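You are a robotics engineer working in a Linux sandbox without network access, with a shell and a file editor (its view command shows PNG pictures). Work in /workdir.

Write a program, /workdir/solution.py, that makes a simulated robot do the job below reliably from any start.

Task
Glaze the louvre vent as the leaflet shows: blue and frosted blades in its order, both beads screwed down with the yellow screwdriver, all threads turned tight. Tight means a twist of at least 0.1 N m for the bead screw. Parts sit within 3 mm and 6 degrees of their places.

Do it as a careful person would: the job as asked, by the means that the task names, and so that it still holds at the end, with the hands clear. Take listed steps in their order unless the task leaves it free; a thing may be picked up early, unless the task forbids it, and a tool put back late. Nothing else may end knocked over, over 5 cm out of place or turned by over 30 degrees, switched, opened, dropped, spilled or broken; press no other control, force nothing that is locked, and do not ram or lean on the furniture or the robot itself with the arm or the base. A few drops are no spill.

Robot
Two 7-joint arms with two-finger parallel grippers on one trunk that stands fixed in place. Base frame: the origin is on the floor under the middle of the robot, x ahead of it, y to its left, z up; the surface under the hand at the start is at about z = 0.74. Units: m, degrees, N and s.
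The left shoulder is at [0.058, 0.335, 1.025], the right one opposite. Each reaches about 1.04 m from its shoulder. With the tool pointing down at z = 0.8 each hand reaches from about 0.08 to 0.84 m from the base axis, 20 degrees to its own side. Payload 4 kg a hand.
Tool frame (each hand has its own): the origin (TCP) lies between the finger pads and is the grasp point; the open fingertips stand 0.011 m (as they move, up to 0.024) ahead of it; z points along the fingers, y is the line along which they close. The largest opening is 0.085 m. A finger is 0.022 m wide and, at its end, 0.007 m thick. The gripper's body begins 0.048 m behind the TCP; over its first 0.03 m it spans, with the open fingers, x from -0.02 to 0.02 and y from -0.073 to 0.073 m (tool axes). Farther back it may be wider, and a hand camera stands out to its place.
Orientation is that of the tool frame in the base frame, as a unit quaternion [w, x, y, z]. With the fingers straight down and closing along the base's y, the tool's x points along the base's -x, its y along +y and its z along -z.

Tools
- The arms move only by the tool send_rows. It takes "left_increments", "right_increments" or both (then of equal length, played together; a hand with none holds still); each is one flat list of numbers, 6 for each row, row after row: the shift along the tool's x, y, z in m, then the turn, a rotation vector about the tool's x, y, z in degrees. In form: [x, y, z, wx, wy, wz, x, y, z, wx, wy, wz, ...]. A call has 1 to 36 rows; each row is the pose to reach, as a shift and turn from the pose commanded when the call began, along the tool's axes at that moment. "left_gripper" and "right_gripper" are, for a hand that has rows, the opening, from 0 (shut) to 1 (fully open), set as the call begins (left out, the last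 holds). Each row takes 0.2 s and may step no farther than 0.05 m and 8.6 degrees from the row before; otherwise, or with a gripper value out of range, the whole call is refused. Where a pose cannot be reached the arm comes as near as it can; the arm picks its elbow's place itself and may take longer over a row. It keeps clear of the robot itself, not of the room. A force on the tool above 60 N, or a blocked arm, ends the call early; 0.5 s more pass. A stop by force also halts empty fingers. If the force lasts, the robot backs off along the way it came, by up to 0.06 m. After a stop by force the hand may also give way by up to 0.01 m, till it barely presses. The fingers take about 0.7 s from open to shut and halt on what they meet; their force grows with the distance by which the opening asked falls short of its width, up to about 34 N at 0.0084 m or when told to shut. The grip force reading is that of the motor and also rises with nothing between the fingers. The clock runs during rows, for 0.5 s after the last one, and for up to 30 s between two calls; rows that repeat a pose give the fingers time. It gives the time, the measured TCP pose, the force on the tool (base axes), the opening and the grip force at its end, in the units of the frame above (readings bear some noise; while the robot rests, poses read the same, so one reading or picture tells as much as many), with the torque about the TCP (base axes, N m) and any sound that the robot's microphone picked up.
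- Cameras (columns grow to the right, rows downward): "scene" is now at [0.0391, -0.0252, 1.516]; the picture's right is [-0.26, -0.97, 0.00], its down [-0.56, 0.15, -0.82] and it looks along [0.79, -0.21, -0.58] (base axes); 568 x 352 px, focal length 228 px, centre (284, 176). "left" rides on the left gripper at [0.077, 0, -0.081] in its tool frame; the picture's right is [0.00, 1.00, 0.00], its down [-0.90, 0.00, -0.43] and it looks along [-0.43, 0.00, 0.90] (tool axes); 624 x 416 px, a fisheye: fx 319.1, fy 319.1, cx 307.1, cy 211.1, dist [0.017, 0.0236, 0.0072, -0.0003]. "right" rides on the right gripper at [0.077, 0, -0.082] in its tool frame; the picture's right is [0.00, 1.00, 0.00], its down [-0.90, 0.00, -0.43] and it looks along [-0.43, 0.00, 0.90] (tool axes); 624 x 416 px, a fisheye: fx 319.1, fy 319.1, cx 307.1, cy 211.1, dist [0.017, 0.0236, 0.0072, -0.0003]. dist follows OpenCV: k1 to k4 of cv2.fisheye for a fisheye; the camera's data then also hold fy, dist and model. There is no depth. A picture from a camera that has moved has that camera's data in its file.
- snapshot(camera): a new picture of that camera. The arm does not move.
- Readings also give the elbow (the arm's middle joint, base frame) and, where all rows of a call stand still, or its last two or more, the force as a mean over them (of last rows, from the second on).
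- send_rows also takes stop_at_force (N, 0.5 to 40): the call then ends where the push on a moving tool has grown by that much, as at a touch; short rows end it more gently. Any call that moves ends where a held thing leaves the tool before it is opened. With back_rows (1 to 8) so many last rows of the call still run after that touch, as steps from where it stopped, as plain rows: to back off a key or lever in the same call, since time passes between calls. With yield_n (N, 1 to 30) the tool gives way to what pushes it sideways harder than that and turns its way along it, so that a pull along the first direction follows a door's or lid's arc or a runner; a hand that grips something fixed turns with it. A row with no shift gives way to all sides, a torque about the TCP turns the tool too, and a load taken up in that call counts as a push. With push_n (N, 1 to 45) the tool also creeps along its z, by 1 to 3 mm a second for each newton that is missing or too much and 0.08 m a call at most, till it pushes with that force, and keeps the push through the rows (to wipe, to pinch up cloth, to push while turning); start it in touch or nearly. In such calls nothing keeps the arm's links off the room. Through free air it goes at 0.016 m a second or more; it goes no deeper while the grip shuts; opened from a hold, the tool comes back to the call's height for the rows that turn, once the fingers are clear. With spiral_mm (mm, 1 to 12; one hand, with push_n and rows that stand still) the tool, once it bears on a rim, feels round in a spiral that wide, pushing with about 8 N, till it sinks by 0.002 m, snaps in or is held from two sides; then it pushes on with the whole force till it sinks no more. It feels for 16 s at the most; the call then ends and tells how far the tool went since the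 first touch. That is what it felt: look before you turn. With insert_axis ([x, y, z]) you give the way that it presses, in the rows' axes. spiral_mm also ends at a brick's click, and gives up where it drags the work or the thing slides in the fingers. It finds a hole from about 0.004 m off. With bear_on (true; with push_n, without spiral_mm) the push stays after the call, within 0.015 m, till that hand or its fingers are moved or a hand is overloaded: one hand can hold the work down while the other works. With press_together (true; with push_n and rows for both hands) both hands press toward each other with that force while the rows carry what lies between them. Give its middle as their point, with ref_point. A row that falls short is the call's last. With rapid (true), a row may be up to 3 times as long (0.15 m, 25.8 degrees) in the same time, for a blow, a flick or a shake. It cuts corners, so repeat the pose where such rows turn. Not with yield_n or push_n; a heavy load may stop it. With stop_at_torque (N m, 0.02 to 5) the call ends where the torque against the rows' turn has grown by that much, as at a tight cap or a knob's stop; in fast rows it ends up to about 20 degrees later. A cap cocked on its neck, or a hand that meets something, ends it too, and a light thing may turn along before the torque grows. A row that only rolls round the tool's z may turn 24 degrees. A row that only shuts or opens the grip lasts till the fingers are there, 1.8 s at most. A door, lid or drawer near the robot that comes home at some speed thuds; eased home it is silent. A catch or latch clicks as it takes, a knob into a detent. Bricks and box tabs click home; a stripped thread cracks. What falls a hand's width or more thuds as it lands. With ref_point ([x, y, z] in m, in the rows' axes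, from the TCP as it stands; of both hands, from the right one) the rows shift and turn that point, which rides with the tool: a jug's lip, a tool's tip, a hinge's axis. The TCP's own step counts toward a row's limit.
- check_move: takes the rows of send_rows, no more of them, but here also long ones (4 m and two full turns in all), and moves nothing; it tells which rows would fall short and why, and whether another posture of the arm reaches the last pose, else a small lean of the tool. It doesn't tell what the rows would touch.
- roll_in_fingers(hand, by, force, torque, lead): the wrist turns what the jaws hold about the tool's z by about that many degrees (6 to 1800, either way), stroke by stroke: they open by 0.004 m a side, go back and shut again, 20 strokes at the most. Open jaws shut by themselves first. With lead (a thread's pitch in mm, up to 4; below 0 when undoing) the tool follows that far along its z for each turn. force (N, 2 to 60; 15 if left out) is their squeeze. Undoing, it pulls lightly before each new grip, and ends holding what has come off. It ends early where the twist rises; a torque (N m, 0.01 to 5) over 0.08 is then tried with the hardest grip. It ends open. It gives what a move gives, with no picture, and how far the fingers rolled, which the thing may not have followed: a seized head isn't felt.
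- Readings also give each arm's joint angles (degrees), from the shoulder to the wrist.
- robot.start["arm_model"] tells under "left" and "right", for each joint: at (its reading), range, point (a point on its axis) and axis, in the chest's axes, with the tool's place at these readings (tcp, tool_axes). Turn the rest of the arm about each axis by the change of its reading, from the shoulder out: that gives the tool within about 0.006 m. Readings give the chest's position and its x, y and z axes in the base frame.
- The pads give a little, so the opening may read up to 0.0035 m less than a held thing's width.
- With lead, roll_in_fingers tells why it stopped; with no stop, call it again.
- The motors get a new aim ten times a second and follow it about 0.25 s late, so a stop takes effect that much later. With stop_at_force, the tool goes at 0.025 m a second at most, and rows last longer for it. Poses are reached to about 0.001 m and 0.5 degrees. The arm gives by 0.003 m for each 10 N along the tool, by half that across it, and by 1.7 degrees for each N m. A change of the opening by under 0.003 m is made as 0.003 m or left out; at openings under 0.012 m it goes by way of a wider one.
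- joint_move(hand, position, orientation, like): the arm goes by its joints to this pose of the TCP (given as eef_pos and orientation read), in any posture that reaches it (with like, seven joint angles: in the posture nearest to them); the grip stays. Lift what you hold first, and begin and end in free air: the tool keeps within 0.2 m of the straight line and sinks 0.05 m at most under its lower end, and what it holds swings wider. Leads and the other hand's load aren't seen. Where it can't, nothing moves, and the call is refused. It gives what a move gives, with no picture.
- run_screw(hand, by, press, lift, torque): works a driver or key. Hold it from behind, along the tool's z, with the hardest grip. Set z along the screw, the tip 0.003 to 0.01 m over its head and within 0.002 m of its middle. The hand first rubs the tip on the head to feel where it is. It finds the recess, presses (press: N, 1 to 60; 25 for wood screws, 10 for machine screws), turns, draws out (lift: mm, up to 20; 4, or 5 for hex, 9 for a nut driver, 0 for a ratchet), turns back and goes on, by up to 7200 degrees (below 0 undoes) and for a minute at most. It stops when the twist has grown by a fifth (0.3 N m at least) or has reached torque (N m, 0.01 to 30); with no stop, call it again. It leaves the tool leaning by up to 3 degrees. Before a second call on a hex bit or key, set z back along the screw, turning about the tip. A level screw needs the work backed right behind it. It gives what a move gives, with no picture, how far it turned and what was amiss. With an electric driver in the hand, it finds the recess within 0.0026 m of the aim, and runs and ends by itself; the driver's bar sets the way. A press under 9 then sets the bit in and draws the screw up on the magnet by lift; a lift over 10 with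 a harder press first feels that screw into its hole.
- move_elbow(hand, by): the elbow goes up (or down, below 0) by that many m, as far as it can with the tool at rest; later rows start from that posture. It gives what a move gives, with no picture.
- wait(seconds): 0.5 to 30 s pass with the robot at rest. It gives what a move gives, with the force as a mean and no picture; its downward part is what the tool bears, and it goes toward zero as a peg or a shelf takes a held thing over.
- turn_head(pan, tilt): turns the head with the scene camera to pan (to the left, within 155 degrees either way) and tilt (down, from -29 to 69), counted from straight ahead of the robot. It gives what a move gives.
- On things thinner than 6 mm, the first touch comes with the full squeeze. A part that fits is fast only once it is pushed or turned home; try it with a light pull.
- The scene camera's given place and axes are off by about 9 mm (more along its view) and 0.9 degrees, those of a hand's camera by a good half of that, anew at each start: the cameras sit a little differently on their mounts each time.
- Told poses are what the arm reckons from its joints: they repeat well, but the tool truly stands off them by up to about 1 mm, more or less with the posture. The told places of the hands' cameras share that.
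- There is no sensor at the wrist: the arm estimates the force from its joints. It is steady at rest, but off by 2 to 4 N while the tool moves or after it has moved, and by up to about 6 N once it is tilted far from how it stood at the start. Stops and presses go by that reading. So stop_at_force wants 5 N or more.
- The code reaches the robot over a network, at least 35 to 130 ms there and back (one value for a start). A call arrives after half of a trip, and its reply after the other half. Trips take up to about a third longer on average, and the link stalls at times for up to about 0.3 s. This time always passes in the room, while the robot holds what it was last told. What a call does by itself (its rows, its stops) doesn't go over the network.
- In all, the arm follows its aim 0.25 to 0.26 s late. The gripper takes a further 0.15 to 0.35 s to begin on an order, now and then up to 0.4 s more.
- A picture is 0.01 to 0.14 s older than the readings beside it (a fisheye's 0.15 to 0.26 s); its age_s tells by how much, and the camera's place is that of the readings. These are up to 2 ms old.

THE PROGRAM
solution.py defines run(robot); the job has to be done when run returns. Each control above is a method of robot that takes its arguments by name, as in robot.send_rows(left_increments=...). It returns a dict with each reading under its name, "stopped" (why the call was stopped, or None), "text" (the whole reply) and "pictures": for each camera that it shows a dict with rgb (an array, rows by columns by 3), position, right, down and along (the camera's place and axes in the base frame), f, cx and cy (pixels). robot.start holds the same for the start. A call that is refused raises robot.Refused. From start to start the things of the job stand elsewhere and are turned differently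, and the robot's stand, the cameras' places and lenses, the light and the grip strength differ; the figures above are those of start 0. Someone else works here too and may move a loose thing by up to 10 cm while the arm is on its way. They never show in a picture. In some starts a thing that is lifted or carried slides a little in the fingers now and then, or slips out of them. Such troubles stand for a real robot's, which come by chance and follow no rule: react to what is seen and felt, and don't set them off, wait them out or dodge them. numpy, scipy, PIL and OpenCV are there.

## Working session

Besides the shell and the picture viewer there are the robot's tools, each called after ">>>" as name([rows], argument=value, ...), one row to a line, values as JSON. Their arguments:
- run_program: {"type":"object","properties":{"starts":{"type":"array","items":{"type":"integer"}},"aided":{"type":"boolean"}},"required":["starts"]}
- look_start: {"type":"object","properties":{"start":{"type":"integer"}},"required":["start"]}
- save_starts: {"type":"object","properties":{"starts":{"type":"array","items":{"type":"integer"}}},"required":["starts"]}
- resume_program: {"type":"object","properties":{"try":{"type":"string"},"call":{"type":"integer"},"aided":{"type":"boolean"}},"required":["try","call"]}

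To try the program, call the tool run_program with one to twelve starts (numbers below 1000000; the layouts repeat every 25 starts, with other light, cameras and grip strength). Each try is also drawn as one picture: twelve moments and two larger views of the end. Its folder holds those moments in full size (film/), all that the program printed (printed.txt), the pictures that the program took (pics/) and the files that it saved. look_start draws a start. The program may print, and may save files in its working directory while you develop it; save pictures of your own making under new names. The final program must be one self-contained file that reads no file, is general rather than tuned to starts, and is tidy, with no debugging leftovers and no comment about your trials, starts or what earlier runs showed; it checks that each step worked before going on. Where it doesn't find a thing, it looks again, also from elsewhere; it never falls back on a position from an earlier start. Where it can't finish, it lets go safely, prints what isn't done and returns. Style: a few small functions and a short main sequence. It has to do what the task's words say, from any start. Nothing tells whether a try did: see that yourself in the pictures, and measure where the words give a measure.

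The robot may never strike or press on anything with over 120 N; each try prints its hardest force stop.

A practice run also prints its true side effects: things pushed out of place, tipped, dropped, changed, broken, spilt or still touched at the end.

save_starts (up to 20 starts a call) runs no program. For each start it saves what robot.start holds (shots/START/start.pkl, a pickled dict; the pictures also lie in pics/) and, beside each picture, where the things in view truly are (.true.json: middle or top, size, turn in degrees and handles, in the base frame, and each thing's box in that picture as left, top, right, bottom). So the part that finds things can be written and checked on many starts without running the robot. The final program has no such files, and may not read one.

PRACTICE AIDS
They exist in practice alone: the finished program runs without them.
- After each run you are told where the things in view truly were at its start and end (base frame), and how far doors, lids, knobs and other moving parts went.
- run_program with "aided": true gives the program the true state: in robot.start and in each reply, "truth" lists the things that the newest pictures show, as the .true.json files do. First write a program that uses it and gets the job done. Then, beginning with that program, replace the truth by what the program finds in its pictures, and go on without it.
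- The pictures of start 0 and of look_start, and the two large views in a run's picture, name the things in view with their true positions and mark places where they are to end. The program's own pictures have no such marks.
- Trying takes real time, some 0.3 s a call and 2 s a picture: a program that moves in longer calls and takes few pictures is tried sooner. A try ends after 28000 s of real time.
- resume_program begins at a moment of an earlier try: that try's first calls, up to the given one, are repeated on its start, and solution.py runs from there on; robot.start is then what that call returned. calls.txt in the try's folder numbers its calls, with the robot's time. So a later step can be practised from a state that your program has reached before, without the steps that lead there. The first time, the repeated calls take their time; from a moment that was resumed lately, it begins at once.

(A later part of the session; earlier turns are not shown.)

View /tmp/m239.png

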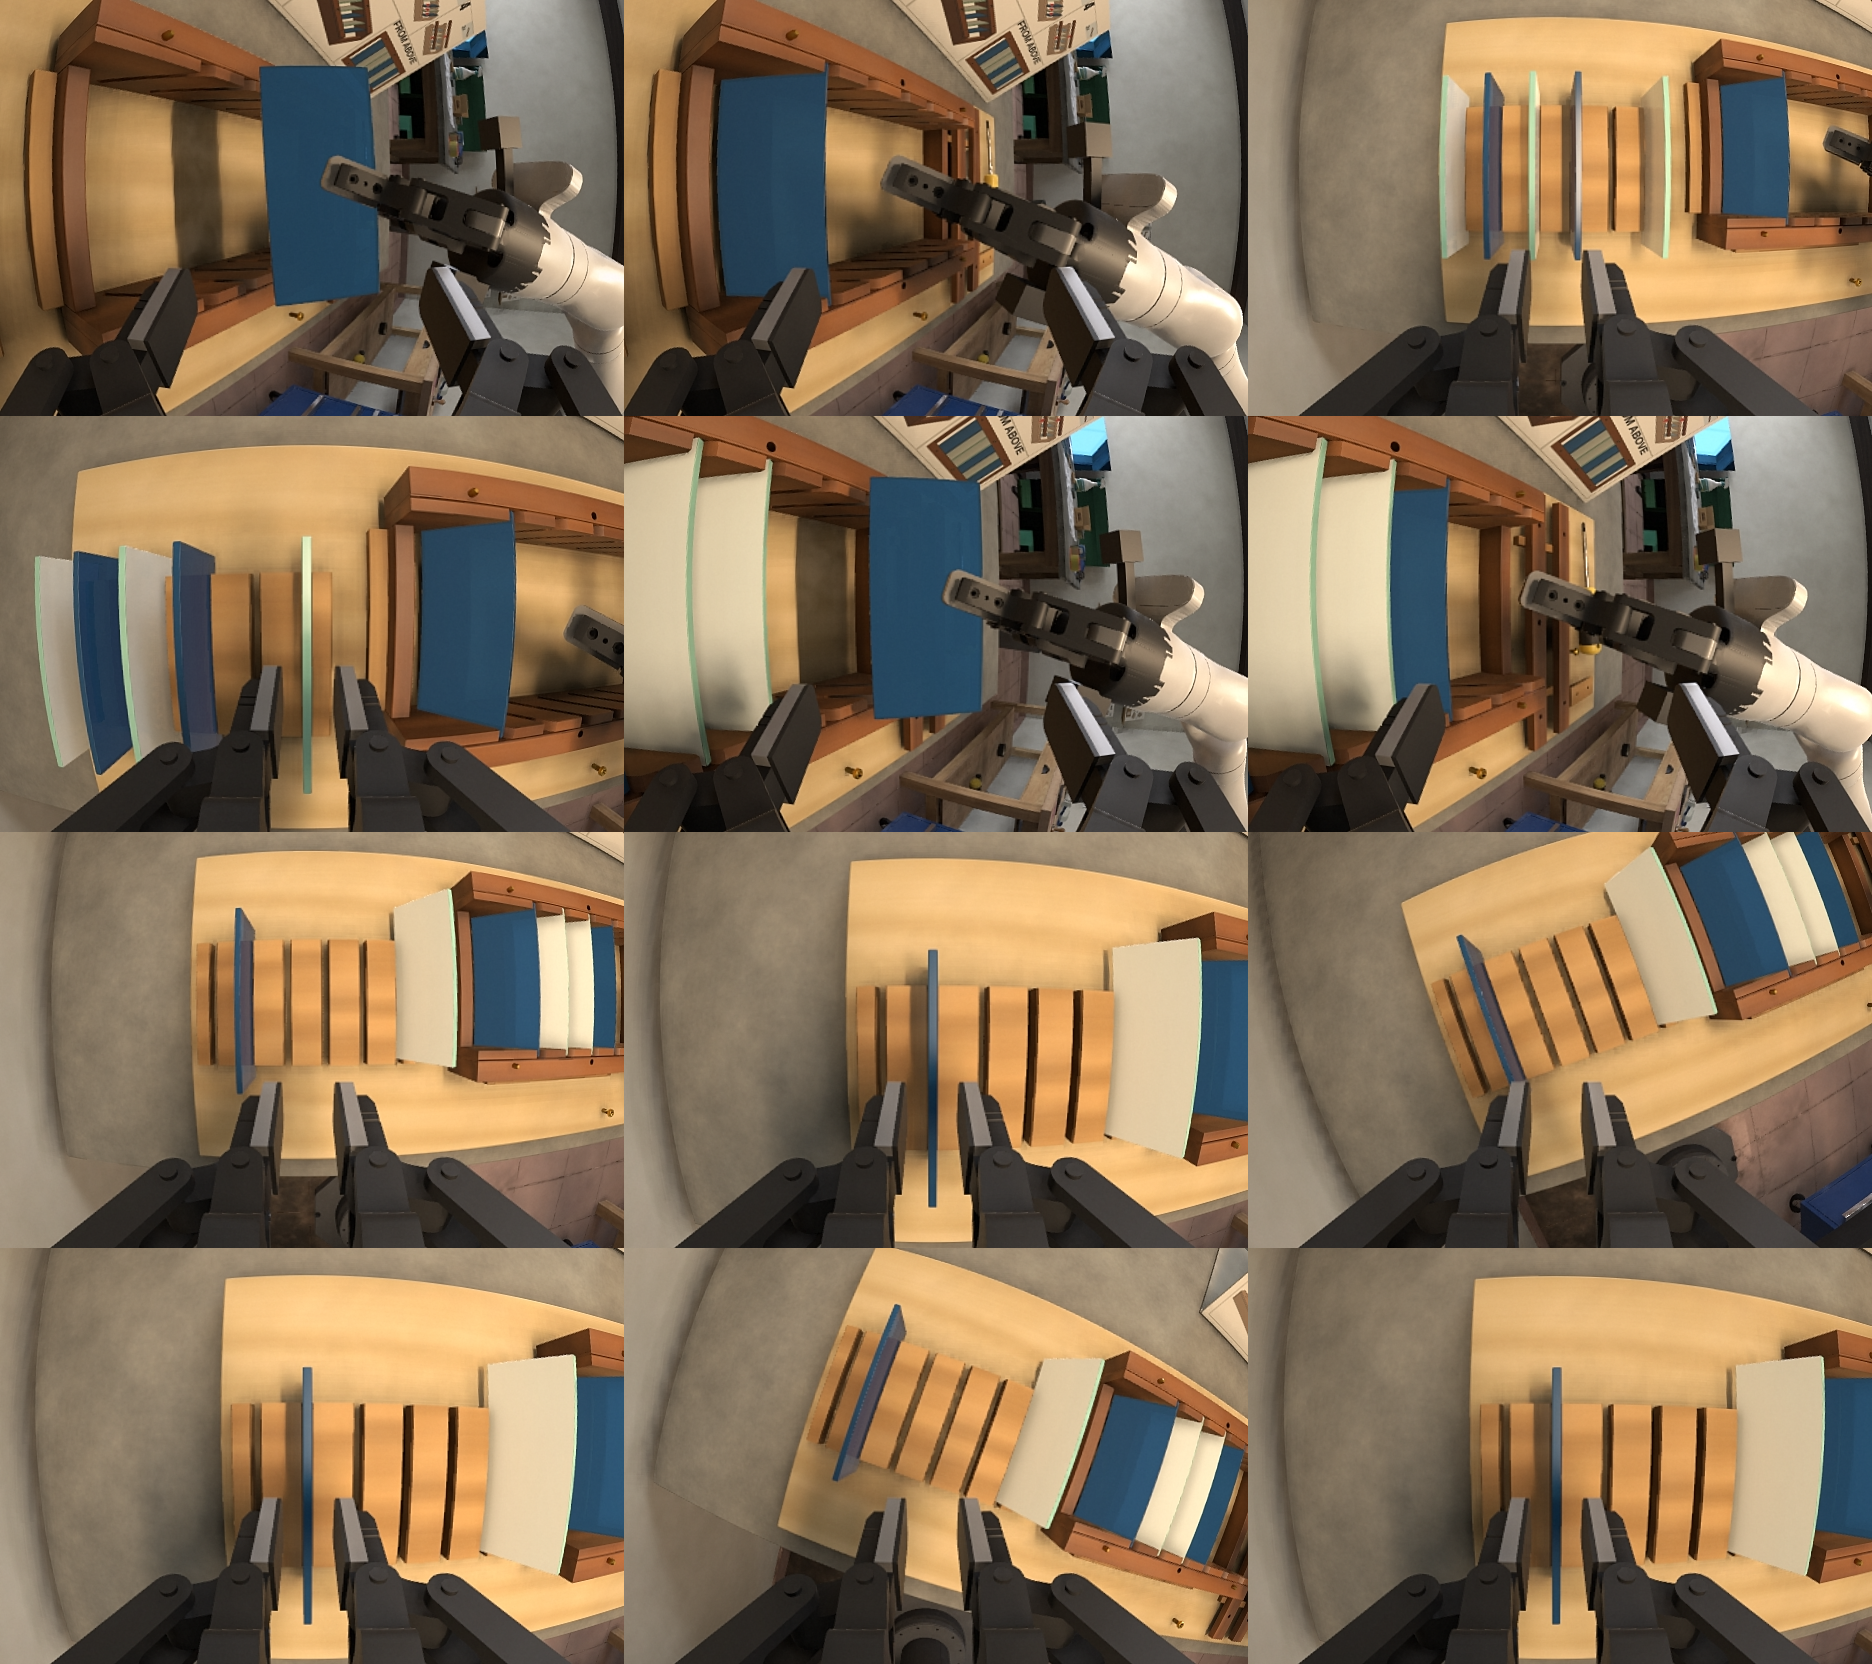

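```bash
cd /workdir; cat src/c_blades.py; cat src/g_main.py
```

```text
# ---------------------------------------------------------------- blades
# A blade's axes: x along it, y from its top edge to its bottom edge, z through the glass.

BLADE, BLADE_EDGE, GLASS = rectangle(0, 0, 0.15, 0.07), rectangle(0, 0, 0.15, 0.005), 0.005
ALONG_EDGE = np.arange(-0.066, 0.067, 0.002)
PINCH = shift(y=-0.033) @ turn(X, 90) @ slanted(20)  # the tool on a blade's top edge
SPAN = shift(-0.058, 0, 0.012) @ DOWN  # the tool across a blade that lies flat
RACK = shift(-0.025, 0.3, 0.006)
SWAP = shift(-0.09, 0, 0.13)
WRIST_LIMIT = 0.55  # the y up to which the left wrist stays clear of the wall


def slot(number):
    return shift(0, 0.1 - 0.04 * number, -0.0297) @ turn(X, -50)


def blades_in_rack(view, blue):
    """Their top edges, first those that seem to have that colour: frosted blades have green edges."""
    edges = []
    for y in np.linspace(-0.09, 0.09, 6):
        edge = view.flatten(RACK @ shift(y=y), ALONG_EDGE, np.arange(-0.004, 0.0041, 0.001))
        glass = np.percentile(blueness(edge), 15, axis=1).max()
        green = np.median(np.minimum(-redness(edge), edge[..., 1] - edge[..., 2]), axis=1).max()
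        note("rack", y, blue, glass, green)
        if glass > -0.3:
            edges.append(((green > 0.04) == blue, y))
    return [RACK @ shift(y=y) for _, y in sorted(edges)]


def standing_blade(left, blue):
    """A blade of that colour in the rack, or None. From afar an edge may glare white, so a close look decides."""
    for yaw in (0, -20, 20):
        for edge in blades_in_rack(left.look_from(RACK @ gaze(0.25, yaw, lean=3), grip=0.02), blue):
            view = left.look_from(raised(edge, 0.07) @ slanted(20))
            edge, score = fit(view, edge, BLADE_EDGE, (0.03, 0.01, 0, 3), glass_edge)
            shade = np.nanpercentile(blueness(view.flatten(edge, ALONG_EDGE, [0.0])), 80)
            note("edge", score, place(edge), bearing(edge[:, 0]), shade, left.joints)
            if score > 0.4 and (shade > 0.5) == blue:
                return edge @ shift(z=-0.035) @ turn(X, -90)


def fallen_blade(left, blue):
    """A blade of that colour that lies on or beside the rack, with its whole face in view."""
    shade = blueness if blue else lambda colour: colour[..., 2]
    contrast = lambda inside, outside: np.tanh((shade(inside) - shade(outside)) / 0.4)
    face = np.array([[(x, y, 0) for x in np.linspace(-0.065, 0.065, 9) for y in np.linspace(-0.028, 0.028, 15)]])
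    for x, y in ((-0.025, 0.28), (-0.025, 0.41), (-0.15, 0.3)):
        middle = shift(x, y, -0.055)
        views = Stereo(left.look_twice(place(middle), 0.28))
        blade, _ = best(fit(views, middle @ turn(X, roll), BLADE[::3], (0.08, 0.1, 0.016, 90), contrast, 0.008, 0.003)
                        for roll in (0, -15, 15, -30, 30))
        for axis, step in ((X, 3), (Y, 3), (X, 1), (Y, 1)):
            blade, score = best(fit(views, blade @ turn(axis, k * step), BLADE, (0.003, 0.003, 0.005, 2), contrast,
                                    0.0015, 0.0005) for k in range(-3, 4))
        least, usual = np.percentile(blueness(views.colour(carry(blade, face))), (10, 50))
        note("fallen", score, place(blade), rotvec(blade), least, usual)
        if score > 0.6 and least > -0.3 and (usual > 0.2) == blue and blade[1, 3] > 0.15:
            return blade @ shift(z=-GLASS / 2) @ turn(Z, 180 * (blade[0, 0] < 0))
    raise Trouble(f"no {'blue' if blue else 'frosted'} blade is in sight")


def hand_over(left, right, hold, width):
    """The left hand lifts its blade and passes it to the right one, which can lean as the slots do."""
    left.take("blade", width)
    right.go(SWAP @ shift(y=-0.06) @ PINCH, grip=0.03)
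    left.lift(0.1)
    left.go(SWAP @ hold)
    left.expect("blade", width)
    right.go(SWAP @ PINCH, step=0.02)
    right.source = None
    right.grip(0)
    if not right.holding:
        raise Trouble("the right hand has missed the blade")
    left.grip(min(width + 0.025, OPEN))


def fetch_blade(left, right, blue):
    blade = standing_blade(left, blue)
    if blade is not None:
        left.go(raised(blade @ PINCH, 0.02))
        left.glide(blade @ PINCH, step=0.01)
        hand_over(left, right, turn(X, 180) @ PINCH, GLASS)
        left.go(shift(y=0.07) @ left.aim)
    else:
        blade = fallen_blade(left, blue)
        grasps = [blade @ turn(X, roll) @ SPAN for roll in range(0, 45, 3)]
        grasp = min(grasps, key=lambda grasp: max((left.shoulder + left.reach(grasp))[1], WRIST_LIMIT))
        left.settle(left.standoff(grasp))
        left.go(raised(grasp, 0.09), grasp @ shift(z=-0.03), grip=0.08)
        left.glide(grasp @ shift(z=0.006), step=0.004, stop_at_force=7)
        left.glide(left.aim @ shift(z=-0.002))
        hand_over(left, right, inv(blade) @ grasp, 0.07)
        left.go(shift(-0.06, 0, 0.02) @ left.aim)
        left.park()


def measure_blade(view, right, held):
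    """Corrects the blade's pose in the right hand by how it stands to the frame. Also returns its colour."""
    guess = right.pose @ held @ shift(z=GLASS / 2)
    colour = np.median(view.flatten(guess, np.linspace(-0.05, 0.05, 21), np.linspace(0, 0.015, 4)), axis=(0, 1))
    face, _ = fit(view, guess, BLADE, (0.024, 0.02, 0, 20), edge_of(colour), coarse=0.003, fine=0.001)
    face, score = fit(view, face, BLADE, (0.0015, 0.0015, 0.007, 0.8), edge_of(colour), coarse=0.0007)
    frame, frame_score = fit(view, np.eye(4), FRAME, (0.004, 0.003, 0.003, 0.6), red_edge, coarse=0.001)
    slid = inv(guess) @ shift(x=-frame[0, 3]) @ face
    note("blade", score, frame_score, place(slid), bearing(slid[:, 0]), place(frame), bearing(frame[:, 0]), colour)
    if score < 0.4 or frame_score < 0.1:
        raise Trouble("the blade and the frame cannot be made out")
    return held @ shift(*place(slid)[:2]) @ turn(Z, bearing(slid[:, 0])), colour


def slide_home(right, seat, held):
    """Pushes the blade down its slots. Returns whether it got to their end."""
    right.glide(seat @ shift(y=-0.08) @ inv(held), step=0.02)
    for _ in range(3):
        right.glide(seat @ shift(y=0.002) @ inv(held), step=0.005, stop_at_force=8)
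        short = -place(inv(seat) @ right.pose @ held)[1]
        note("short", short, right.torque, right.joints)
        if not 0.003 < short < 0.055:
            break
    return short <= 0.003


def blade_is_seated(view, seat, colour):
    top = line((-0.06, -0.035, GLASS / 2), (0.06, -0.035, GLASS / 2), -Y, 0.01)
    seen, score = fit(view, seat, top, (0, 0.015, 0, 0), edge_of(colour))
    note("seated", score, place(inv(seat) @ seen))
    return score > 0.3 and norm(place(inv(seat) @ seen)) < 0.004


def fit_blade(left, right, again, number, order):
    if not right.holding:
        fetch_blade(left, right, order[number])
    seat, held = slot(number), inv(PINCH)
    ready = seat @ shift(y=-0.1)
    right.go(ready @ inv(held))
    left.go(shift(*place(ready)) @ gaze(0.2, roll=-60, dip=5), grip=OPEN)
    left.lift_elbow()
    for bias in (0, 0.001, -0.001, 0.002, -0.002):
        right.expect("blade", GLASS)
        held, colour = measure_blade(left.look(), right, held)
        if (blueness(colour) > 0.35) != order[number]:
            raise Trouble("the blade in the hand has the wrong colour")
        if slide_home(right, shift(x=bias) @ seat, held):
            grasp = right.aim
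            right.grip(0.014)
            right.glide(seat @ shift(y=-0.07) @ inv(held), step=0.02)
            if blade_is_seated(left.look(), seat, colour):
                return
            right.glide(grasp, step=0.01, stop_at_force=8)
            right.grip(0)
        right.glide(ready @ inv(held), step=0.02, rest=2)
    raise Trouble("the blade does not go into its slots")


# ---------------------------------------------------------------- the job

def survey(left, right, again, order):
    """Finds the frame, checks both hand cameras against it and reads the leaflet's order."""
    left.settle(inv(left.origin) @ shift(0.56, 0.2, 1.04) @ slanted(30))
    right.settle(inv(right.origin) @ shift(0.56, -0.22, 1.06) @ slanted(35))
    right.rebase(find_frame(right))
    left.rebase(inv(left.origin) @ right.origin)
    left.park()
    calibrate(right)
    order[:] = read_leaflet(right)
    right.park()
    calibrate(left)
    left.park()


def persist(left, right, name, step, *details):
    """Does one step; after any trouble it clears the hands away and starts the step afresh."""
    for attempt in range(8):
        try:
            if attempt and step is not survey:
                left.withdraw()
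                right.withdraw()
            step(left, right, attempt > 0, *details)
            return True
        except (Trouble, right.robot.Refused) as trouble:
            print(f"{name}: {trouble}")
            note("TROUBLE", name, trouble)
    return False


def let_go(arm):
    """Puts down what the hand still holds and takes the hand away. A blade is laid on the table."""
    if arm.source is None:
        arm.source = shift(-0.03, -0.5, TABLE_TOP + 0.025) @ turn(X, -50) @ PINCH
    try:
        arm.withdraw()
    except (Trouble, arm.robot.Refused) as trouble:
        print(f"letting go: {trouble}")


def run(robot):
    left, right = Arm(robot, "left"), Arm(robot, "right")
    order, driver, sides = [], Driver(right), SIDES.items()
    steps = [("reading the leaflet", survey, order),
             *((f"blade {number + 1}", fit_blade, number, order) for number in range(6)),
             *((f"{name} bead", fit_bead, side) for side, name in sides),
             *((f"{name} screw", fit_screw, side) for side, name in sides),
             *((f"tightening the {name} screw", tighten_screw, side, driver) for side, name in sides),
             ("putting the screwdriver back", return_driver, driver)]
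    while steps and persist(left, right, *steps[0]):
        steps.pop(0)
    if steps:
        let_go(left)
        let_go(right)
        print("Not done:", ", ".join(name for name, *_ in steps))
```

```bash
cd /workdir; cat src/a_base.py
```

```text
"""Glazes the louvre vent: six blades in the leaflet's order, two beads and two screws.

Poses are 4 x 4 matrices, in m and degrees. The job's own axes sit at the middle of the louvre
frame, on top of its stiles: x away from the robot, y to its left, z up.
"""
import itertools

import cv2
import numpy as np
from numpy.linalg import inv, norm
from scipy.optimize import least_squares
from scipy.spatial.transform import Rotation

X, Y, Z = np.eye(3)
DOWN = np.diag([1.0, -1.0, -1.0, 1.0])  # fingers down, camera on the far side
OPEN = 0.085
FINGER_CORNER = np.array([-0.011, 0, 0.0245])  # from the TCP, with the jaws nearly shut

# The kit, in the job's axes.
BOARD_TOP, TABLE_TOP = -0.064, -0.079
STILE = 0.082  # x of each stile's middle line, with its screw hole and pins
FAR, NEAR = 1, -1  # the sides of the frame
SIDES = {FAR: "far", NEAR: "near"}
BEAD_TOP = 0.010
SCREW_LENGTH = 0.018
CARRY = 0.074  # a height of the tool at which what it holds clears the frame


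class Trouble(Exception):
    """A step that could not be done."""


# ---------------------------------------------------------------- poses

def shift(x=0.0, y=0.0, z=0.0):
    pose = np.eye(4)
    pose[:3, 3] = x, y, z
    return pose


def spin(rotvec):
    pose = np.eye(4)
    pose[:3, :3] = Rotation.from_rotvec(rotvec, degrees=True).as_matrix()
    return pose


def turn(axis, degrees):
    return spin(axis * degrees)


def place(pose):
    return pose[:3, 3]


def rotvec(pose):
    return Rotation.from_matrix(pose[:3, :3]).as_rotvec(degrees=True)


def bearing(way):
    return np.degrees(np.arctan2(way[1], way[0]))


def carry(pose, points):
    return np.asarray(points, float) @ pose[:3, :3].T + place(pose)


def raised(pose, height):
    return shift(z=height) @ pose


def ground(x, y):
    """The height of what a loose thing would lie on there."""
    if abs(x) < 0.096 and abs(y) < 0.15:
        return BEAD_TOP
    return BOARD_TOP if abs(x + 0.025) < 0.165 and abs(y) < 0.42 else TABLE_TOP


def slanted(pitch):
    """Fingers down, then tipped forward by pitch."""
    return turn(Y, -pitch) @ DOWN


def gaze(distance, yaw=0.0, roll=0.0, lean=0.0, dip=8.0):
    """The tool pose from which its camera sees the origin, dip degrees above the picture's middle."""
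    camera = turn(Z, yaw) @ turn(X, roll) @ slanted(lean) @ shift(z=-distance) @ turn(Y, -dip)
    return camera @ turn(Y, 25.5) @ shift(-0.077, 0, 0.082)


def between(start, goal, step, swing):
    """Evenly spaced poses after start, up to goal."""
    way, twist = place(goal) - place(start), rotvec(inv(start) @ goal)
    count = int(max(norm(way) / step, norm(twist) / swing)) + 1
    return [shift(*way * k / count) @ start @ spin(twist * k / count) for k in range(1, count + 1)]


# ---------------------------------------------------------------- arms

BENCH = shift(0.72, 0, 0.74 - TABLE_TOP)  # where the search for the frame begins, in the base frame


class Arm:
    """One arm with its camera. It counts poses from origin, which becomes the job's axes."""

    def __init__(self, robot, side):
        self.robot, self.side = robot, side
        self.sign = 1 if side == "left" else -1
        self.origin = np.eye(4)
        self.mount = np.eye(4)  # the camera's true pose in the axes of its told one
        model = robot.start["arm_model"][side]
        joints = np.array(model["point"])
        self.shoulder = joints[1] + robot.start["chest position"]
        self.links = norm(np.diff([*joints[1::2], model["tcp"]], axis=0), axis=1)
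        self.read(robot.start)
        self.aim, self.opening, self.source = self.pose, OPEN, None
        self.rebase(BENCH)
        self.rest = shift(-0.08, 0.3 * self.sign, 0.16) @ slanted(18)

    def read(self, reply):
        get = lambda name: np.array(reply[f"{self.side}_{name}"])
        w, *xyz = get("orientation")
        self.pose = inv(self.origin) @ shift(*get("eef_pos")) @ spin(Rotation.from_quat([*xyz, w]).as_rotvec(True))
        self.gap, self.torque, self.joints = float(get("finger_gap")), get("torque"), get("joint angles")
        return reply

    def rebase(self, frame):
        self.origin, self.shoulder = self.origin @ frame, carry(inv(frame), self.shoulder)
        self.pose, self.aim = inv(frame) @ self.pose, inv(frame) @ self.aim

    def send(self, poses, grip=None, **options):
        """Plays the poses on from the last aim. Returns why the call was stopped, if it was."""
        if grip is not None:
            self.opening, options[f"{self.side}_gripper"] = grip, grip / OPEN
        for first in range(0, len(poses), 36):
            steps = [inv(self.aim) @ pose for pose in poses[first:first + 36]]
            options[f"{self.side}_increments"] = [float(v) for s in steps for v in (*place(s), *rotvec(s))]
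            stopped = self.read(self.robot.send_rows(**options))["stopped"]
            self.aim = self.pose if stopped else self.aim @ steps[-1]
            if stopped:
                return stopped

    def glide(self, *goals, step=0.045, grip=None, rest=0, **options):
        poses = [self.aim]
        for goal in goals:
            poses += between(poses[-1], goal, step, 8.4)
        return self.send(poses[1:] + poses[-1:] * rest, grip, **options)

    def approach(self, *goals, **options):
        """Moves through free air, as near to the last goal as the arm can come. Returns whether it arrived."""
        for _ in range(3):
            self.aim = self.pose
            stopped = self.glide(*goals, **options)
            if stopped:
                raise Trouble(stopped)
            miss, goals = inv(self.pose) @ goals[-1], goals[-1:]
            if norm(place(miss)) < 0.005 and norm(rotvec(miss)) < 2.5:
                return True
            note("MISS", self.side, place(miss), rotvec(miss), self.joints)
        return False

    def go(self, *goals, **options):
        if not self.approach(*goals, **options):
            raise Trouble(f"the {self.side} hand cannot reach its place")

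    def grip(self, width):
        self.send([self.aim], width)

    @property
    def holding(self):
        return self.opening == 0 and self.gap > 0.002

    def expect(self, thing, width, slack=0.0025):
        """Makes sure that the shut jaws hold something of that width."""
        if abs(self.gap - width) > slack:
            note("GAP", self.gap)
            raise Trouble(f"the {self.side} hand does not hold the {thing}")

    def take(self, thing, width, slack=0.0025):
        self.source = self.aim
        self.grip(0)
        self.expect(thing, width, slack)

    def lift(self, height):
        self.go(raised(self.pose, height), step=0.025)

    def look(self):
        picture = self.robot.snapshot(camera=self.side)["pictures"][self.side]
        return View(picture, self.origin, self.mount)

    def look_from(self, *goals, **options):
        self.approach(*goals, rest=3, **options)
        return self.look()

    def look_twice(self, spot, distance):
        """Two pictures of a spot, from its left and from its right."""
        return [self.look_from(shift(*spot) @ gaze(distance, roll=roll, lean=8), grip=OPEN) for roll in (-18, 18)]

    def reach(self, pose):
        """From the shoulder to the wrist, with the tool at pose."""
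        return carry(pose, [0, 0, -self.links[2]]) - self.shoulder

    def spare(self, pose):
        """How much reach is left when the tool is lifted from pose."""
        return 0.725 - norm(self.reach(raised(pose, CARRY - pose[2, 3])))

    def posture(self, pose, swivel):
        """Joint angles for a pose, with the elbow swung outward from the top by swivel."""
        upper, fore, _ = self.links
        wrist = self.origin[:3, :3] @ self.reach(pose)
        along = wrist / norm(wrist)
        up = Z - along * along[2]
        up = carry(turn(along, -self.sign * swivel), up / norm(up))
        ahead = (upper ** 2 - fore ** 2 + wrist @ wrist) / (2 * norm(wrist))
        elbow = ahead * along + np.sqrt(max(upper ** 2 - ahead ** 2, 1e-4)) * up
        first, second = elbow / norm(elbow), (wrist - elbow) / norm(wrist - elbow)
        hinge = np.cross(first, second) / norm(np.cross(first, second))
        axes = [np.column_stack([np.cross(hinge, link), hinge, link]) for link in (first, second)]
        euler = lambda matrix: Rotation.from_matrix(matrix).as_euler("ZYZ", degrees=True)
        angles = np.r_[euler(axes[0]), np.degrees(np.arccos(first @ second)),
                       euler(axes[1].T @ (self.origin @ pose)[:3, :3] * [-1, -1, 1])]
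        if abs(angles[4]) > 100:
            angles[4:] = angles[4] + 180, -angles[5], angles[6] + 180
        return (angles * [-self.sign, 1, self.sign, 1, self.sign, 1, self.sign] + 180) % 360 - 180

    def plain(self, pose):
        """Both elbows lean right, away from the wall, unless the last joint would then be near its stop."""
        postures = [self.posture(pose, -self.sign * swivel) for swivel in (30, 15, 45, 0, 60, -15, -30)]
        return min(postures, key=lambda angles: max(abs(angles[6]), 160))

    def jump(self, pose):
        """Goes to pose by the joints. Returns whether the robot found a way."""
        goal = self.origin @ pose
        x, y, z, w = Rotation.from_matrix(goal[:3, :3]).as_quat().tolist()
        try:
            reply = self.read(self.robot.joint_move(hand=self.side, position=place(goal).tolist(),
                                                    orientation=[w, x, y, z], like=self.plain(pose).tolist()))
        except self.robot.Refused:
            return False
        self.aim = self.pose
        if reply["stopped"]:
            raise Trouble(reply["stopped"])
        return True

    def settle(self, pose):
        """Takes up a plain posture, whatever twist the arm was in."""
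        if self.jump(pose):
            return
        if self.joints[5] < 0:  # a wrist that is bent back is first brought in line with the arm
            self.go(shift(*place(self.pose)) @ turn(Z, bearing(self.reach(self.pose))) @ slanted(80))
            if self.jump(pose):
                return
        self.roll_joint(self.plain(pose)[6])
        self.go(pose)

    def roll_joint(self, angle):
        """Rolls the tool till the last joint stands at that angle."""
        roll = self.sign * (angle - self.joints[6])
        self.go(self.pose @ turn(Z, roll / 2), self.pose @ turn(Z, roll))

    def point_ahead(self, pose):
        """Turns the hand from pointing down to pose without a swing, so that what it holds stays low.
        The whole arm lies in one upright plane while the wrist bends through straight."""
        in_plane = lambda at, pitch: shift(*place(at)) @ turn(Z, bearing(place(at) - self.shoulder)) @ slanted(pitch)
        self.roll_joint(0)
        self.go(in_plane(self.pose, 0))
        self.lift_elbow()
        self.go(in_plane(pose, 78), pose)
        self.settle(pose)

    def lift_elbow(self):
        self.read(self.robot.move_elbow(hand=self.side, by=0.3))
        self.aim = self.pose

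    def standoff(self, pose):
        """High over pose and within easy reach, where the hand is free to swing round."""
        out = self.reach(pose) * [1, 1, 0]
        return shift(*Z * (0.25 - pose[2, 3]) - out * max(0, 1 - 0.5 / norm(out))) @ pose

    def rise(self):
        self.aim = self.pose
        self.glide(raised(self.pose, max(0.03, 0.11 - self.pose[2, 3])), self.standoff(self.pose), step=0.03)

    def park(self):
        self.go(self.rest)
        self.settle(self.rest)

    def put_down(self):
        self.glide(raised(self.source, 0.11), raised(self.source, 0.02))
        self.glide(raised(self.source, -0.006), step=0.004, stop_at_force=6)
        self.grip(min(self.gap + 0.016, OPEN))
        self.rise()

    def withdraw(self):
        """Rises clear of the work from any pose, puts back what it holds and goes to its rest."""
        self.rise()
        if self.holding and self.source is not None:
            self.settle(self.standoff(self.rest))
            self.settle(self.standoff(self.source))
            self.put_down()
        self.settle(self.rest)
```

```bash
cd /workdir; cat src/b_see.py; cat src/dev_wrap.py; cat b.sh; ls dev *.py *.sh
```

```text
# ---------------------------------------------------------------- seeing

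class View:
    """One fisheye picture. Colours are logarithms, so that differences do not depend on the light."""

    def __init__(self, picture, origin, mount):
        axes = Rotation.from_matrix(np.transpose([picture["right"], picture["down"], picture["along"]]))
        self.told = inv(origin) @ shift(*picture["position"]) @ spin(axes.as_rotvec(True))
        self.pose = self.told @ mount
        self.focus = np.array([picture["f"], picture["fy"]])
        self.centre = np.array([picture["cx"], picture["cy"]])
        self.lens = [*picture["dist"][::-1], 1.0]
        self.image = np.log(cv2.GaussianBlur(picture["rgb"].astype(np.float32), (0, 0), 0.6) + 10)

    def project(self, points):
        local = carry(inv(self.pose), points)
        radius = np.hypot(local[..., :1], local[..., 1:2]) + 1e-12
        angle = np.arctan2(radius, local[..., 2:])
        return self.centre + self.focus * local[..., :2] / radius * angle * np.polyval(self.lens, angle ** 2)

    def colour(self, points):
        """The colours at a two-dimensional array of points; NaN outside the picture."""
        pixels = self.project(points).astype(np.float32)
        return cv2.remap(self.image, pixels, None, cv2.INTER_LINEAR, borderValue=(np.nan,) * 3)

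    def flatten(self, pose, xs, ys):
        """The picture laid on the x-y plane of pose."""
        x, y = np.meshgrid(xs, ys)
        return self.colour(carry(pose, np.stack([x, y, 0 * x], axis=-1)))


class Stereo:
    """Several views in which an outline is fitted at once."""

    def __init__(self, views):
        self.views, self.pose, self.focus = views, views[0].pose, views[0].focus

    def colour(self, points):
        return np.hstack([view.colour(points) for view in self.views])


def redness(colour):
    return colour[..., 0] - colour[..., 1]


def blueness(colour):
    return colour[..., 2] - colour[..., 0]


def yellowness(colour):
    return 2 * colour[..., 1] - colour[..., 0] - colour[..., 2]


def line(start, end, outward, room, pitch=0.005):
    """Outline samples (point, outward normal, room to either side) along a straight edge."""
    count = int(norm(np.subtract(end, start)) / pitch) + 1
    return [[*np.add(start, np.subtract(end, start) * (k + 0.5) / count), *outward, room] for k in range(count)]


def hole(x, y, z=0.0, radius=0.0025):
    angles = np.linspace(0, 2 * np.pi, 12, endpoint=False)
    return [[x + radius * c, y + radius * s, z, -c, -s, 0, radius] for c, s in zip(np.cos(angles), np.sin(angles))]


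def rectangle(x, y, length, width, z=0.0):
    """The outline of a rectangle about (x, y); its short sides are sampled more densely."""
    (x0, x1), (y0, y1) = (x - length / 2, x + length / 2), (y - width / 2, y + width / 2)
    room = min(length, width) / 2
    along, across = np.clip([length / 14, width / 14], 0.0008, 0.005)
    return (line((x0, y0, z), (x0, y1, z), -X, room, across) + line((x1, y0, z), (x1, y1, z), X, room, across)
            + line((x0, y0, z), (x1, y0, z), -Y, room, along) + line((x0, y1, z), (x1, y1, z), Y, room, along))


def any_edge(inside, outside):
    return np.tanh(norm(inside - outside, axis=-1) / 0.5)


def red_edge(inside, outside):
    return 0.5 * any_edge(inside, outside) + np.tanh((redness(inside) - redness(outside)) / 0.25)


def glass_edge(inside, outside):
    return np.tanh((blueness(inside) - blueness(outside)) / 0.5)


def edge_of(colour):
    """The contrast across the edge of a thing of that colour."""
    return lambda inside, outside: (0.5 * any_edge(inside, outside)
                                    + any_edge(outside, colour) - any_edge(inside, colour))


def fit(view, pose, outline, spans, contrast=any_edge, coarse=0.002, fine=0.00015):
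    """Slides an outline along x, y and z and turns it about z, by up to spans, till the picture shows
    the most contrast across it. Returns the pose and that contrast."""
    outline, spans = np.array(outline), np.array(spans, float)
    points, normals, room = outline[:, :3], outline[:, 3:6], outline[:, 6:]
    pixel = norm(carry(pose, points.mean(axis=0)) - place(view.pose)) / view.focus[0]
    scale = np.array([1, 1, 2, np.degrees(1 / norm(points, axis=1).max())])
    step = coarse
    while True:
        counts = np.ceil(spans / scale / step)
        *shifts, turns = [np.linspace(-s, s, 2 * int(n) + 1) for s, n in zip(spans, counts)]
        offsets = np.array(list(itertools.product(*shifts))) @ pose[:3, :3].T
        width = np.minimum(max(step, 1.2 * pixel), room)
        sides = points - normals * width, points + normals * width
        scores = np.array([np.nan_to_num(contrast(*[view.colour(carry(pose @ turn(Z, t), side) + offsets[:, None])
                                                    for side in sides])).mean(axis=1) for t in turns])
        which, where = np.unravel_index(np.argmax(scores), scores.shape)
        pose = shift(*offsets[where]) @ pose @ turn(Z, turns[which])
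        if step <= fine:
            return pose, scores.max()
        spans, step = np.minimum(spans, scale * step * 0.99), step / 3


def best(findings):
    return max(findings, key=lambda finding: finding[1])


def cylinder(radius, top, bottom):
    angles = np.linspace(0, 2 * np.pi, 20, endpoint=False)
    return np.array([[radius * np.cos(a), radius * np.sin(a), z] for a in angles for z in (top, bottom)])


def brass(image, grain):
    """How much yellower than its surroundings each pixel is, from 0 to 1."""
    yellow = np.nan_to_num(yellowness(image))
    around = cv2.morphologyEx(cv2.GaussianBlur(yellow, (0, 0), 0.0007 / grain), cv2.MORPH_OPEN,
                              np.ones((int(0.008 / grain) * 2 + 1,) * 2))
    return np.clip((yellow - around - 0.05) / 0.4, 0, 1)


def glare(image, grain):
    """How near each pixel is to the brightest ones, from 0 to 1."""
    green = np.nan_to_num(image[..., 1])
    return np.clip((green - np.percentile(green, 99.5) + 0.22) / 0.14, 0, 1)


def locate(views, plane, parts, turns, reach, feature=brass, hidden=(), grain=0.00025, rim=0.002):
    """Slides the silhouette of some convex parts, turned in each of the given ways, over the x-y plane
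    till the feature is strongest within it and weakest on a rim round it. Returns pose and contrast.
    Hidden parts count neither way."""
    half = int((max(norm(part, axis=1).max() for part in parts) * 1.2 + 2 * rim) / grain)
    slide = int(reach / grain)
    steps = np.arange(-half - slide, half + slide + 1) * grain
    images = [np.float32(feature(view.flatten(plane, steps, steps), grain)) for view in views]
    disc = cv2.getStructuringElement(cv2.MORPH_ELLIPSE, (int(rim / grain) * 2 + 1,) * 2)

    def silhouette(view, pose, shapes):
        eye, mask = place(inv(plane) @ view.pose), np.zeros((2 * half + 1,) * 2, np.uint8)
        for points in (carry(pose, shape) for shape in shapes):
            flat = eye[:2] + (points[:, :2] - eye[:2]) * eye[2] / (eye[2] - points[:, 2:])
            cv2.fillConvexPoly(mask, cv2.convexHull(np.int32((flat / grain + half) * 8)), 1, shift=3)
        return mask

    def scores(view, image, pose):
        inside = silhouette(view, pose, parts)
        around = cv2.dilate(inside, disc) > inside | silhouette(view, pose, hidden)
        return cv2.matchTemplate(image, np.float32(inside / inside.sum() - around / around.sum()), cv2.TM_CCORR)

    maps = np.array([np.mean([scores(*seen, pose) for seen in zip(views, images)], axis=0) for pose in turns])
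    which, row, column = np.unravel_index(np.argmax(maps), maps.shape)
    return plane @ shift((column - slide) * grain, (row - slide) * grain) @ turns[which], maps.max()


# ---------------------------------------------------------------- frame and leaflet

def stile(side, top=0.0):
    return rectangle(side * STILE, 0, 0.028, 0.3, top) + 2 * hole(side * STILE, 0, top)


FRAME, FRAME_HOLES = stile(NEAR) + stile(FAR), hole(-STILE, 0) + hole(STILE, 0)
SIGHTS = (0.27, 0, 15, 15), (0.25, -20, 50, 12), (0.27, 5, 10, 48), (0.23, 45, -15, 30), (0.25, 55, 10, 25)


def frame_marks():
    """The frame's screw holes and stile ends, each with its outline about it."""
    for x in (-STILE, STILE):
        yield (x, 0, 0), hole(0, 0)
        for end in (-1, 1):
            sides = [line((s * 0.014, 0, 0), (s * 0.014, -end * 0.02, 0), s * X, 0.01, 0.002) for s in (-1, 1)]
            yield (x, end * 0.15, 0), sides[0] + sides[1] + line((-0.013, 0, 0), (0.013, 0, 0), end * Y, 0.01, 0.0015)


def find_frame(arm):
    """Roughly by its outline, then by its two screw holes."""
    for y, lean in ((-0.15, 22), (0.0, 25), (-0.35, 15)):
        view = arm.look_from(shift(y=y) @ gaze(0.38, lean=lean), grip=OPEN)
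        frame, _ = fit(view, shift(y=y), FRAME[::3], (0.2, 0.35, 0, 20), red_edge, coarse=0.011, fine=0.004)
        frame, score = fit(view, frame, FRAME_HOLES, (0.04, 0.025, 0.02, 4), coarse=0.0015, fine=0.0006)
        note("frame", score, place(frame), bearing(frame[:, 0]))
        if score > 0.8 and fit(view, frame, FRAME, (0.002, 0.002, 0.004, 0.5), red_edge)[1] > 0.28:
            return raised(frame, -frame[2, 3])
    raise Trouble("the frame is nowhere in sight")


def calibrate(arm):
    """Finds how the hand's camera sits on its mount, and the frame's pose, from several sides."""
    views = []
    for distance, yaw, roll, lean in SIGHTS:
        views.append(arm.look_from(gaze(distance, -arm.sign * yaw, -arm.sign * roll, lean), grip=OPEN))
        arm.lift_elbow()
    unpack = lambda v: (shift(*v[:3] / 1000) @ spin(v[3:6]), shift(*v[6:8] / 1000) @ turn(Z, v[8]))
    doubt = np.array([5, 5, 8, 0.45, 0.45, 0.45, 20, 20, 2])

    def errors(values):
        mount, frame = unpack(values)
        for view in views:
            view.pose = view.told @ mount
        misses = [view.project(carry(frame, mark)) - pixel for view, mark, pixel in seen]
        return np.r_[np.ravel(misses) / 1.4, values / doubt]

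    values = np.zeros(9)
    for span in (0.016, 0.004, 0.002):
        seen = []
        for view in views:
            frame, _ = fit(view, unpack(values)[1], FRAME, (span, span, span, 1), red_edge)
            for mark, outline in frame_marks():
                spot, score = fit(view, frame @ shift(*mark), outline, (0.003, 0.003, 0, 0), coarse=0.001)
                if score > 0.3:
                    seen.append((view, mark, view.project(place(spot))))
        if len(seen) < 12:
            raise Trouble(f"the {arm.side} camera does not see the frame clearly")
        values = least_squares(errors, values, loss="cauchy").x
        miss = np.median(np.abs(errors(values)[:-9]))
    if len(seen) < 27 or miss > 1:
        note("calibrate BAD", len(seen), miss, values)
        raise Trouble(f"the {arm.side} camera's views of the frame disagree")
    arm.mount, frame = unpack(values)
    arm.rebase(frame)
    note("calibrate", arm.side, len(seen), miss, values, place(arm.origin), bearing(arm.origin[:, 0]))


def panel_order(image):
    """Which blades are blue, left to right, in the leaflet's view from above; None if it is not there."""
    image = cv2.blur(np.nan_to_num(image), (3, 3))
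    ink = image - cv2.morphologyEx(image, cv2.MORPH_CLOSE, np.ones((131, 131)))
    dark = ink[..., 1] < -0.55
    blue, brown = dark & (blueness(ink) > 0.3), dark & (redness(ink) > 0.12)
    mask = cv2.morphologyEx(np.uint8(blue | brown), cv2.MORPH_CLOSE, np.ones((11, 3)))
    for contour in cv2.findContours(mask, cv2.RETR_LIST, cv2.CHAIN_APPROX_SIMPLE)[0]:
        hull = cv2.convexHull(contour)[:, 0]
        corners = np.float32([hull[np.argmax(hull @ way)] for way in ((-1, -1), (1, -1), (1, 1), (-1, 1))])
        if not 3000 < cv2.contourArea(corners) < 50000:
            continue
        warp = cv2.getPerspectiveTransform(corners, np.float32([(0, 0), (100, 0), (100, 50), (0, 50)]))
        panel = cv2.warpPerspective(np.float32(np.dstack([blue, brown])), warp, (100, 50))
        stripes = np.array([panel[14:36, x - 3:x + 4].mean(axis=(0, 1)) for x in (13, 28, 43, 57, 72, 87)])
        order = stripes[:, 0] > 0.5
        rails = min(panel[2:5, 10:90, 1].mean(), panel[45:48, 10:90, 1].mean())
        if rails > 0.7 and np.abs(stripes[:, 0] - order).max() < 0.25 and order.sum() == 3:
            return order.tolist()


def read_leaflet(arm):
    for y, yaw in ((-0.25, 0), (-0.15, -25), (-0.15, 20), (-0.3, -20), (0.0, 30)):
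        sheet = shift(-0.03, y, 0) @ turn(Z, yaw) @ shift(0.36, 0, 0.02)
        view = arm.look_from(sheet @ gaze(0.40, lean=55, dip=10), grip=OPEN)
        upright = sheet @ turn(Y, 15) @ turn(Z, -90) @ turn(X, -90)
        order = panel_order(view.flatten(upright, np.arange(-0.45, 0.45, 0.001), np.arange(-0.2, 0.3, 0.001)))
        note("leaflet", order)
        if order:
            return order
    raise Trouble("the leaflet cannot be read")




# ---- development wrapper
import pickle, os, glob, time as _time
np.set_printoptions(precision=4, suppress=True, linewidth=220)
_LOG = open('notes.txt', 'w')
_STATE = {'t': 0}
def note(*a):
    print(f"[{_STATE['t']:.0f}|{_STATE.get('n', 0)}]", *[round(float(x), 4) if isinstance(x, (float, np.floating)) else x for x in a], file=_LOG, flush=True)
class Recorder:
    """Records replies; with REPLAY = (folder, calls) it first replays that many of an earlier try."""
    def __init__(s, robot):
        s._r, s.Refused, s.n, s.old, s.out = robot, robot.Refused, 0, [], open('record.pkl', 'wb')
        if REPLAY:
            f = open(f'/workdir/runs/{REPLAY[0]}/record.pkl', 'rb')
            s.old = [pickle.load(f) for _ in range(REPLAY[1] + 1)]
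        s.start = s._keep('start', {}, s._unpack(s.old[0][2]) if s.old else robot.start)
    def _unpack(s, r):
        if isinstance(r, str): return r
        return {**r, 'pictures': {k: {**c, 'rgb': cv2.imdecode(c['rgb'], 1)} for k, c in (r.get('pictures') or {}).items()}}
    def _keep(s, name, kw, r):
        small = r if isinstance(r, str) else {**r, 'pictures': {k: {**c, 'rgb': cv2.imencode('.png', c['rgb'])[1]} for k, c in (r.get('pictures') or {}).items()}}
        pickle.dump((name, kw, small), s.out); s.out.flush()
        if isinstance(r, str):
            note('REFUSED', name, r[:200]); raise s.Refused(r)
        _STATE['t'] = r.get('time', _STATE['t']); _STATE['n'] = s.n
        odd = [(k, str(r[k])[:160]) for k in r if not any(w in k for w in ('_', 'joint', 'chest', 'head pan', 'time', 'text', 'pictures', 'taken', 'truth', 'stopped', 'stops so'))]
        if odd: note('EXTRA', odd)
        if r.get('stopped'): note('STOP', r['stopped'][:110])
        return r
    def __getattr__(s, name):
        def call(**kw):
            s.n += 1
            if s.n < len(s.old):
                assert s.old[s.n][0] == name, (s.n, s.old[s.n][0], name)
                return s._keep(name, s.old[s.n][1], s._unpack(s.old[s.n][2]))
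            try: r = getattr(s._r, name)(**kw)
            except s.Refused as e: r = str(e)
            return s._keep(name, kw, r)
        return call
_run = run
def run(robot):
    t = _time.time(); note('wall', _time.strftime('%H:%M:%S'))
    try: _run(Recorder(robot))
    except Exception as e:
        import traceback; note(traceback.format_exc()); print('EXC', repr(e)[:100])
    finally: note('end', 'wall', _time.strftime('%H:%M:%S'), 'cpu', _time.process_time())
#!/bin/bash
./build.sh "${1:-None}" a_base.py b_see.py c_blades.py d_beads.py e_screws.py f_driver.py ${2:-g_main.py}
b.sh
build.sh
final.py
solution.py
tab.py

dev:
base.py
bd.py
bd2.py
bd3.py
board.pkl
cal.pkl
cal.py
cal0.pkl
cal0.py
cal2.py
cal3.py
cal4.py
cal5.py
cal6.py
calls.py
crop.py
d1.py
d2.py
d3.py
drv.py
drv2.py
drv3.py
dry.py
e1.py
e2.py
e2h.py
e3.py
e4.py
e5.py
e6.py
elb.py
expo.py
expo2.py
ff.py
ff2.py
final_050.py
fk.py
g1.py
g2.py
g3.py
g4.py
g5.py
gain.py
geo.py
jm.py
kin.py
last.py
leaf.pkl
lib.py
m2.py
meas.py
rackdata.py
rackf.py
s0.py
s1.py
s2.py
s3.py
s4.py
s5.py
s6.py
s7.py
sim1.py
sim2.py
slips.py
src_old
st.py
tipv.py
tw.py
v1.py
v10.py
v2.py
v3.py
v4.py
v5.py
v6.py
v7.py
v8.py
v9.py
vw.py
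w1.py
w2.py
w3.py
w4.py
wall.py
wide.py
wide2.py
```

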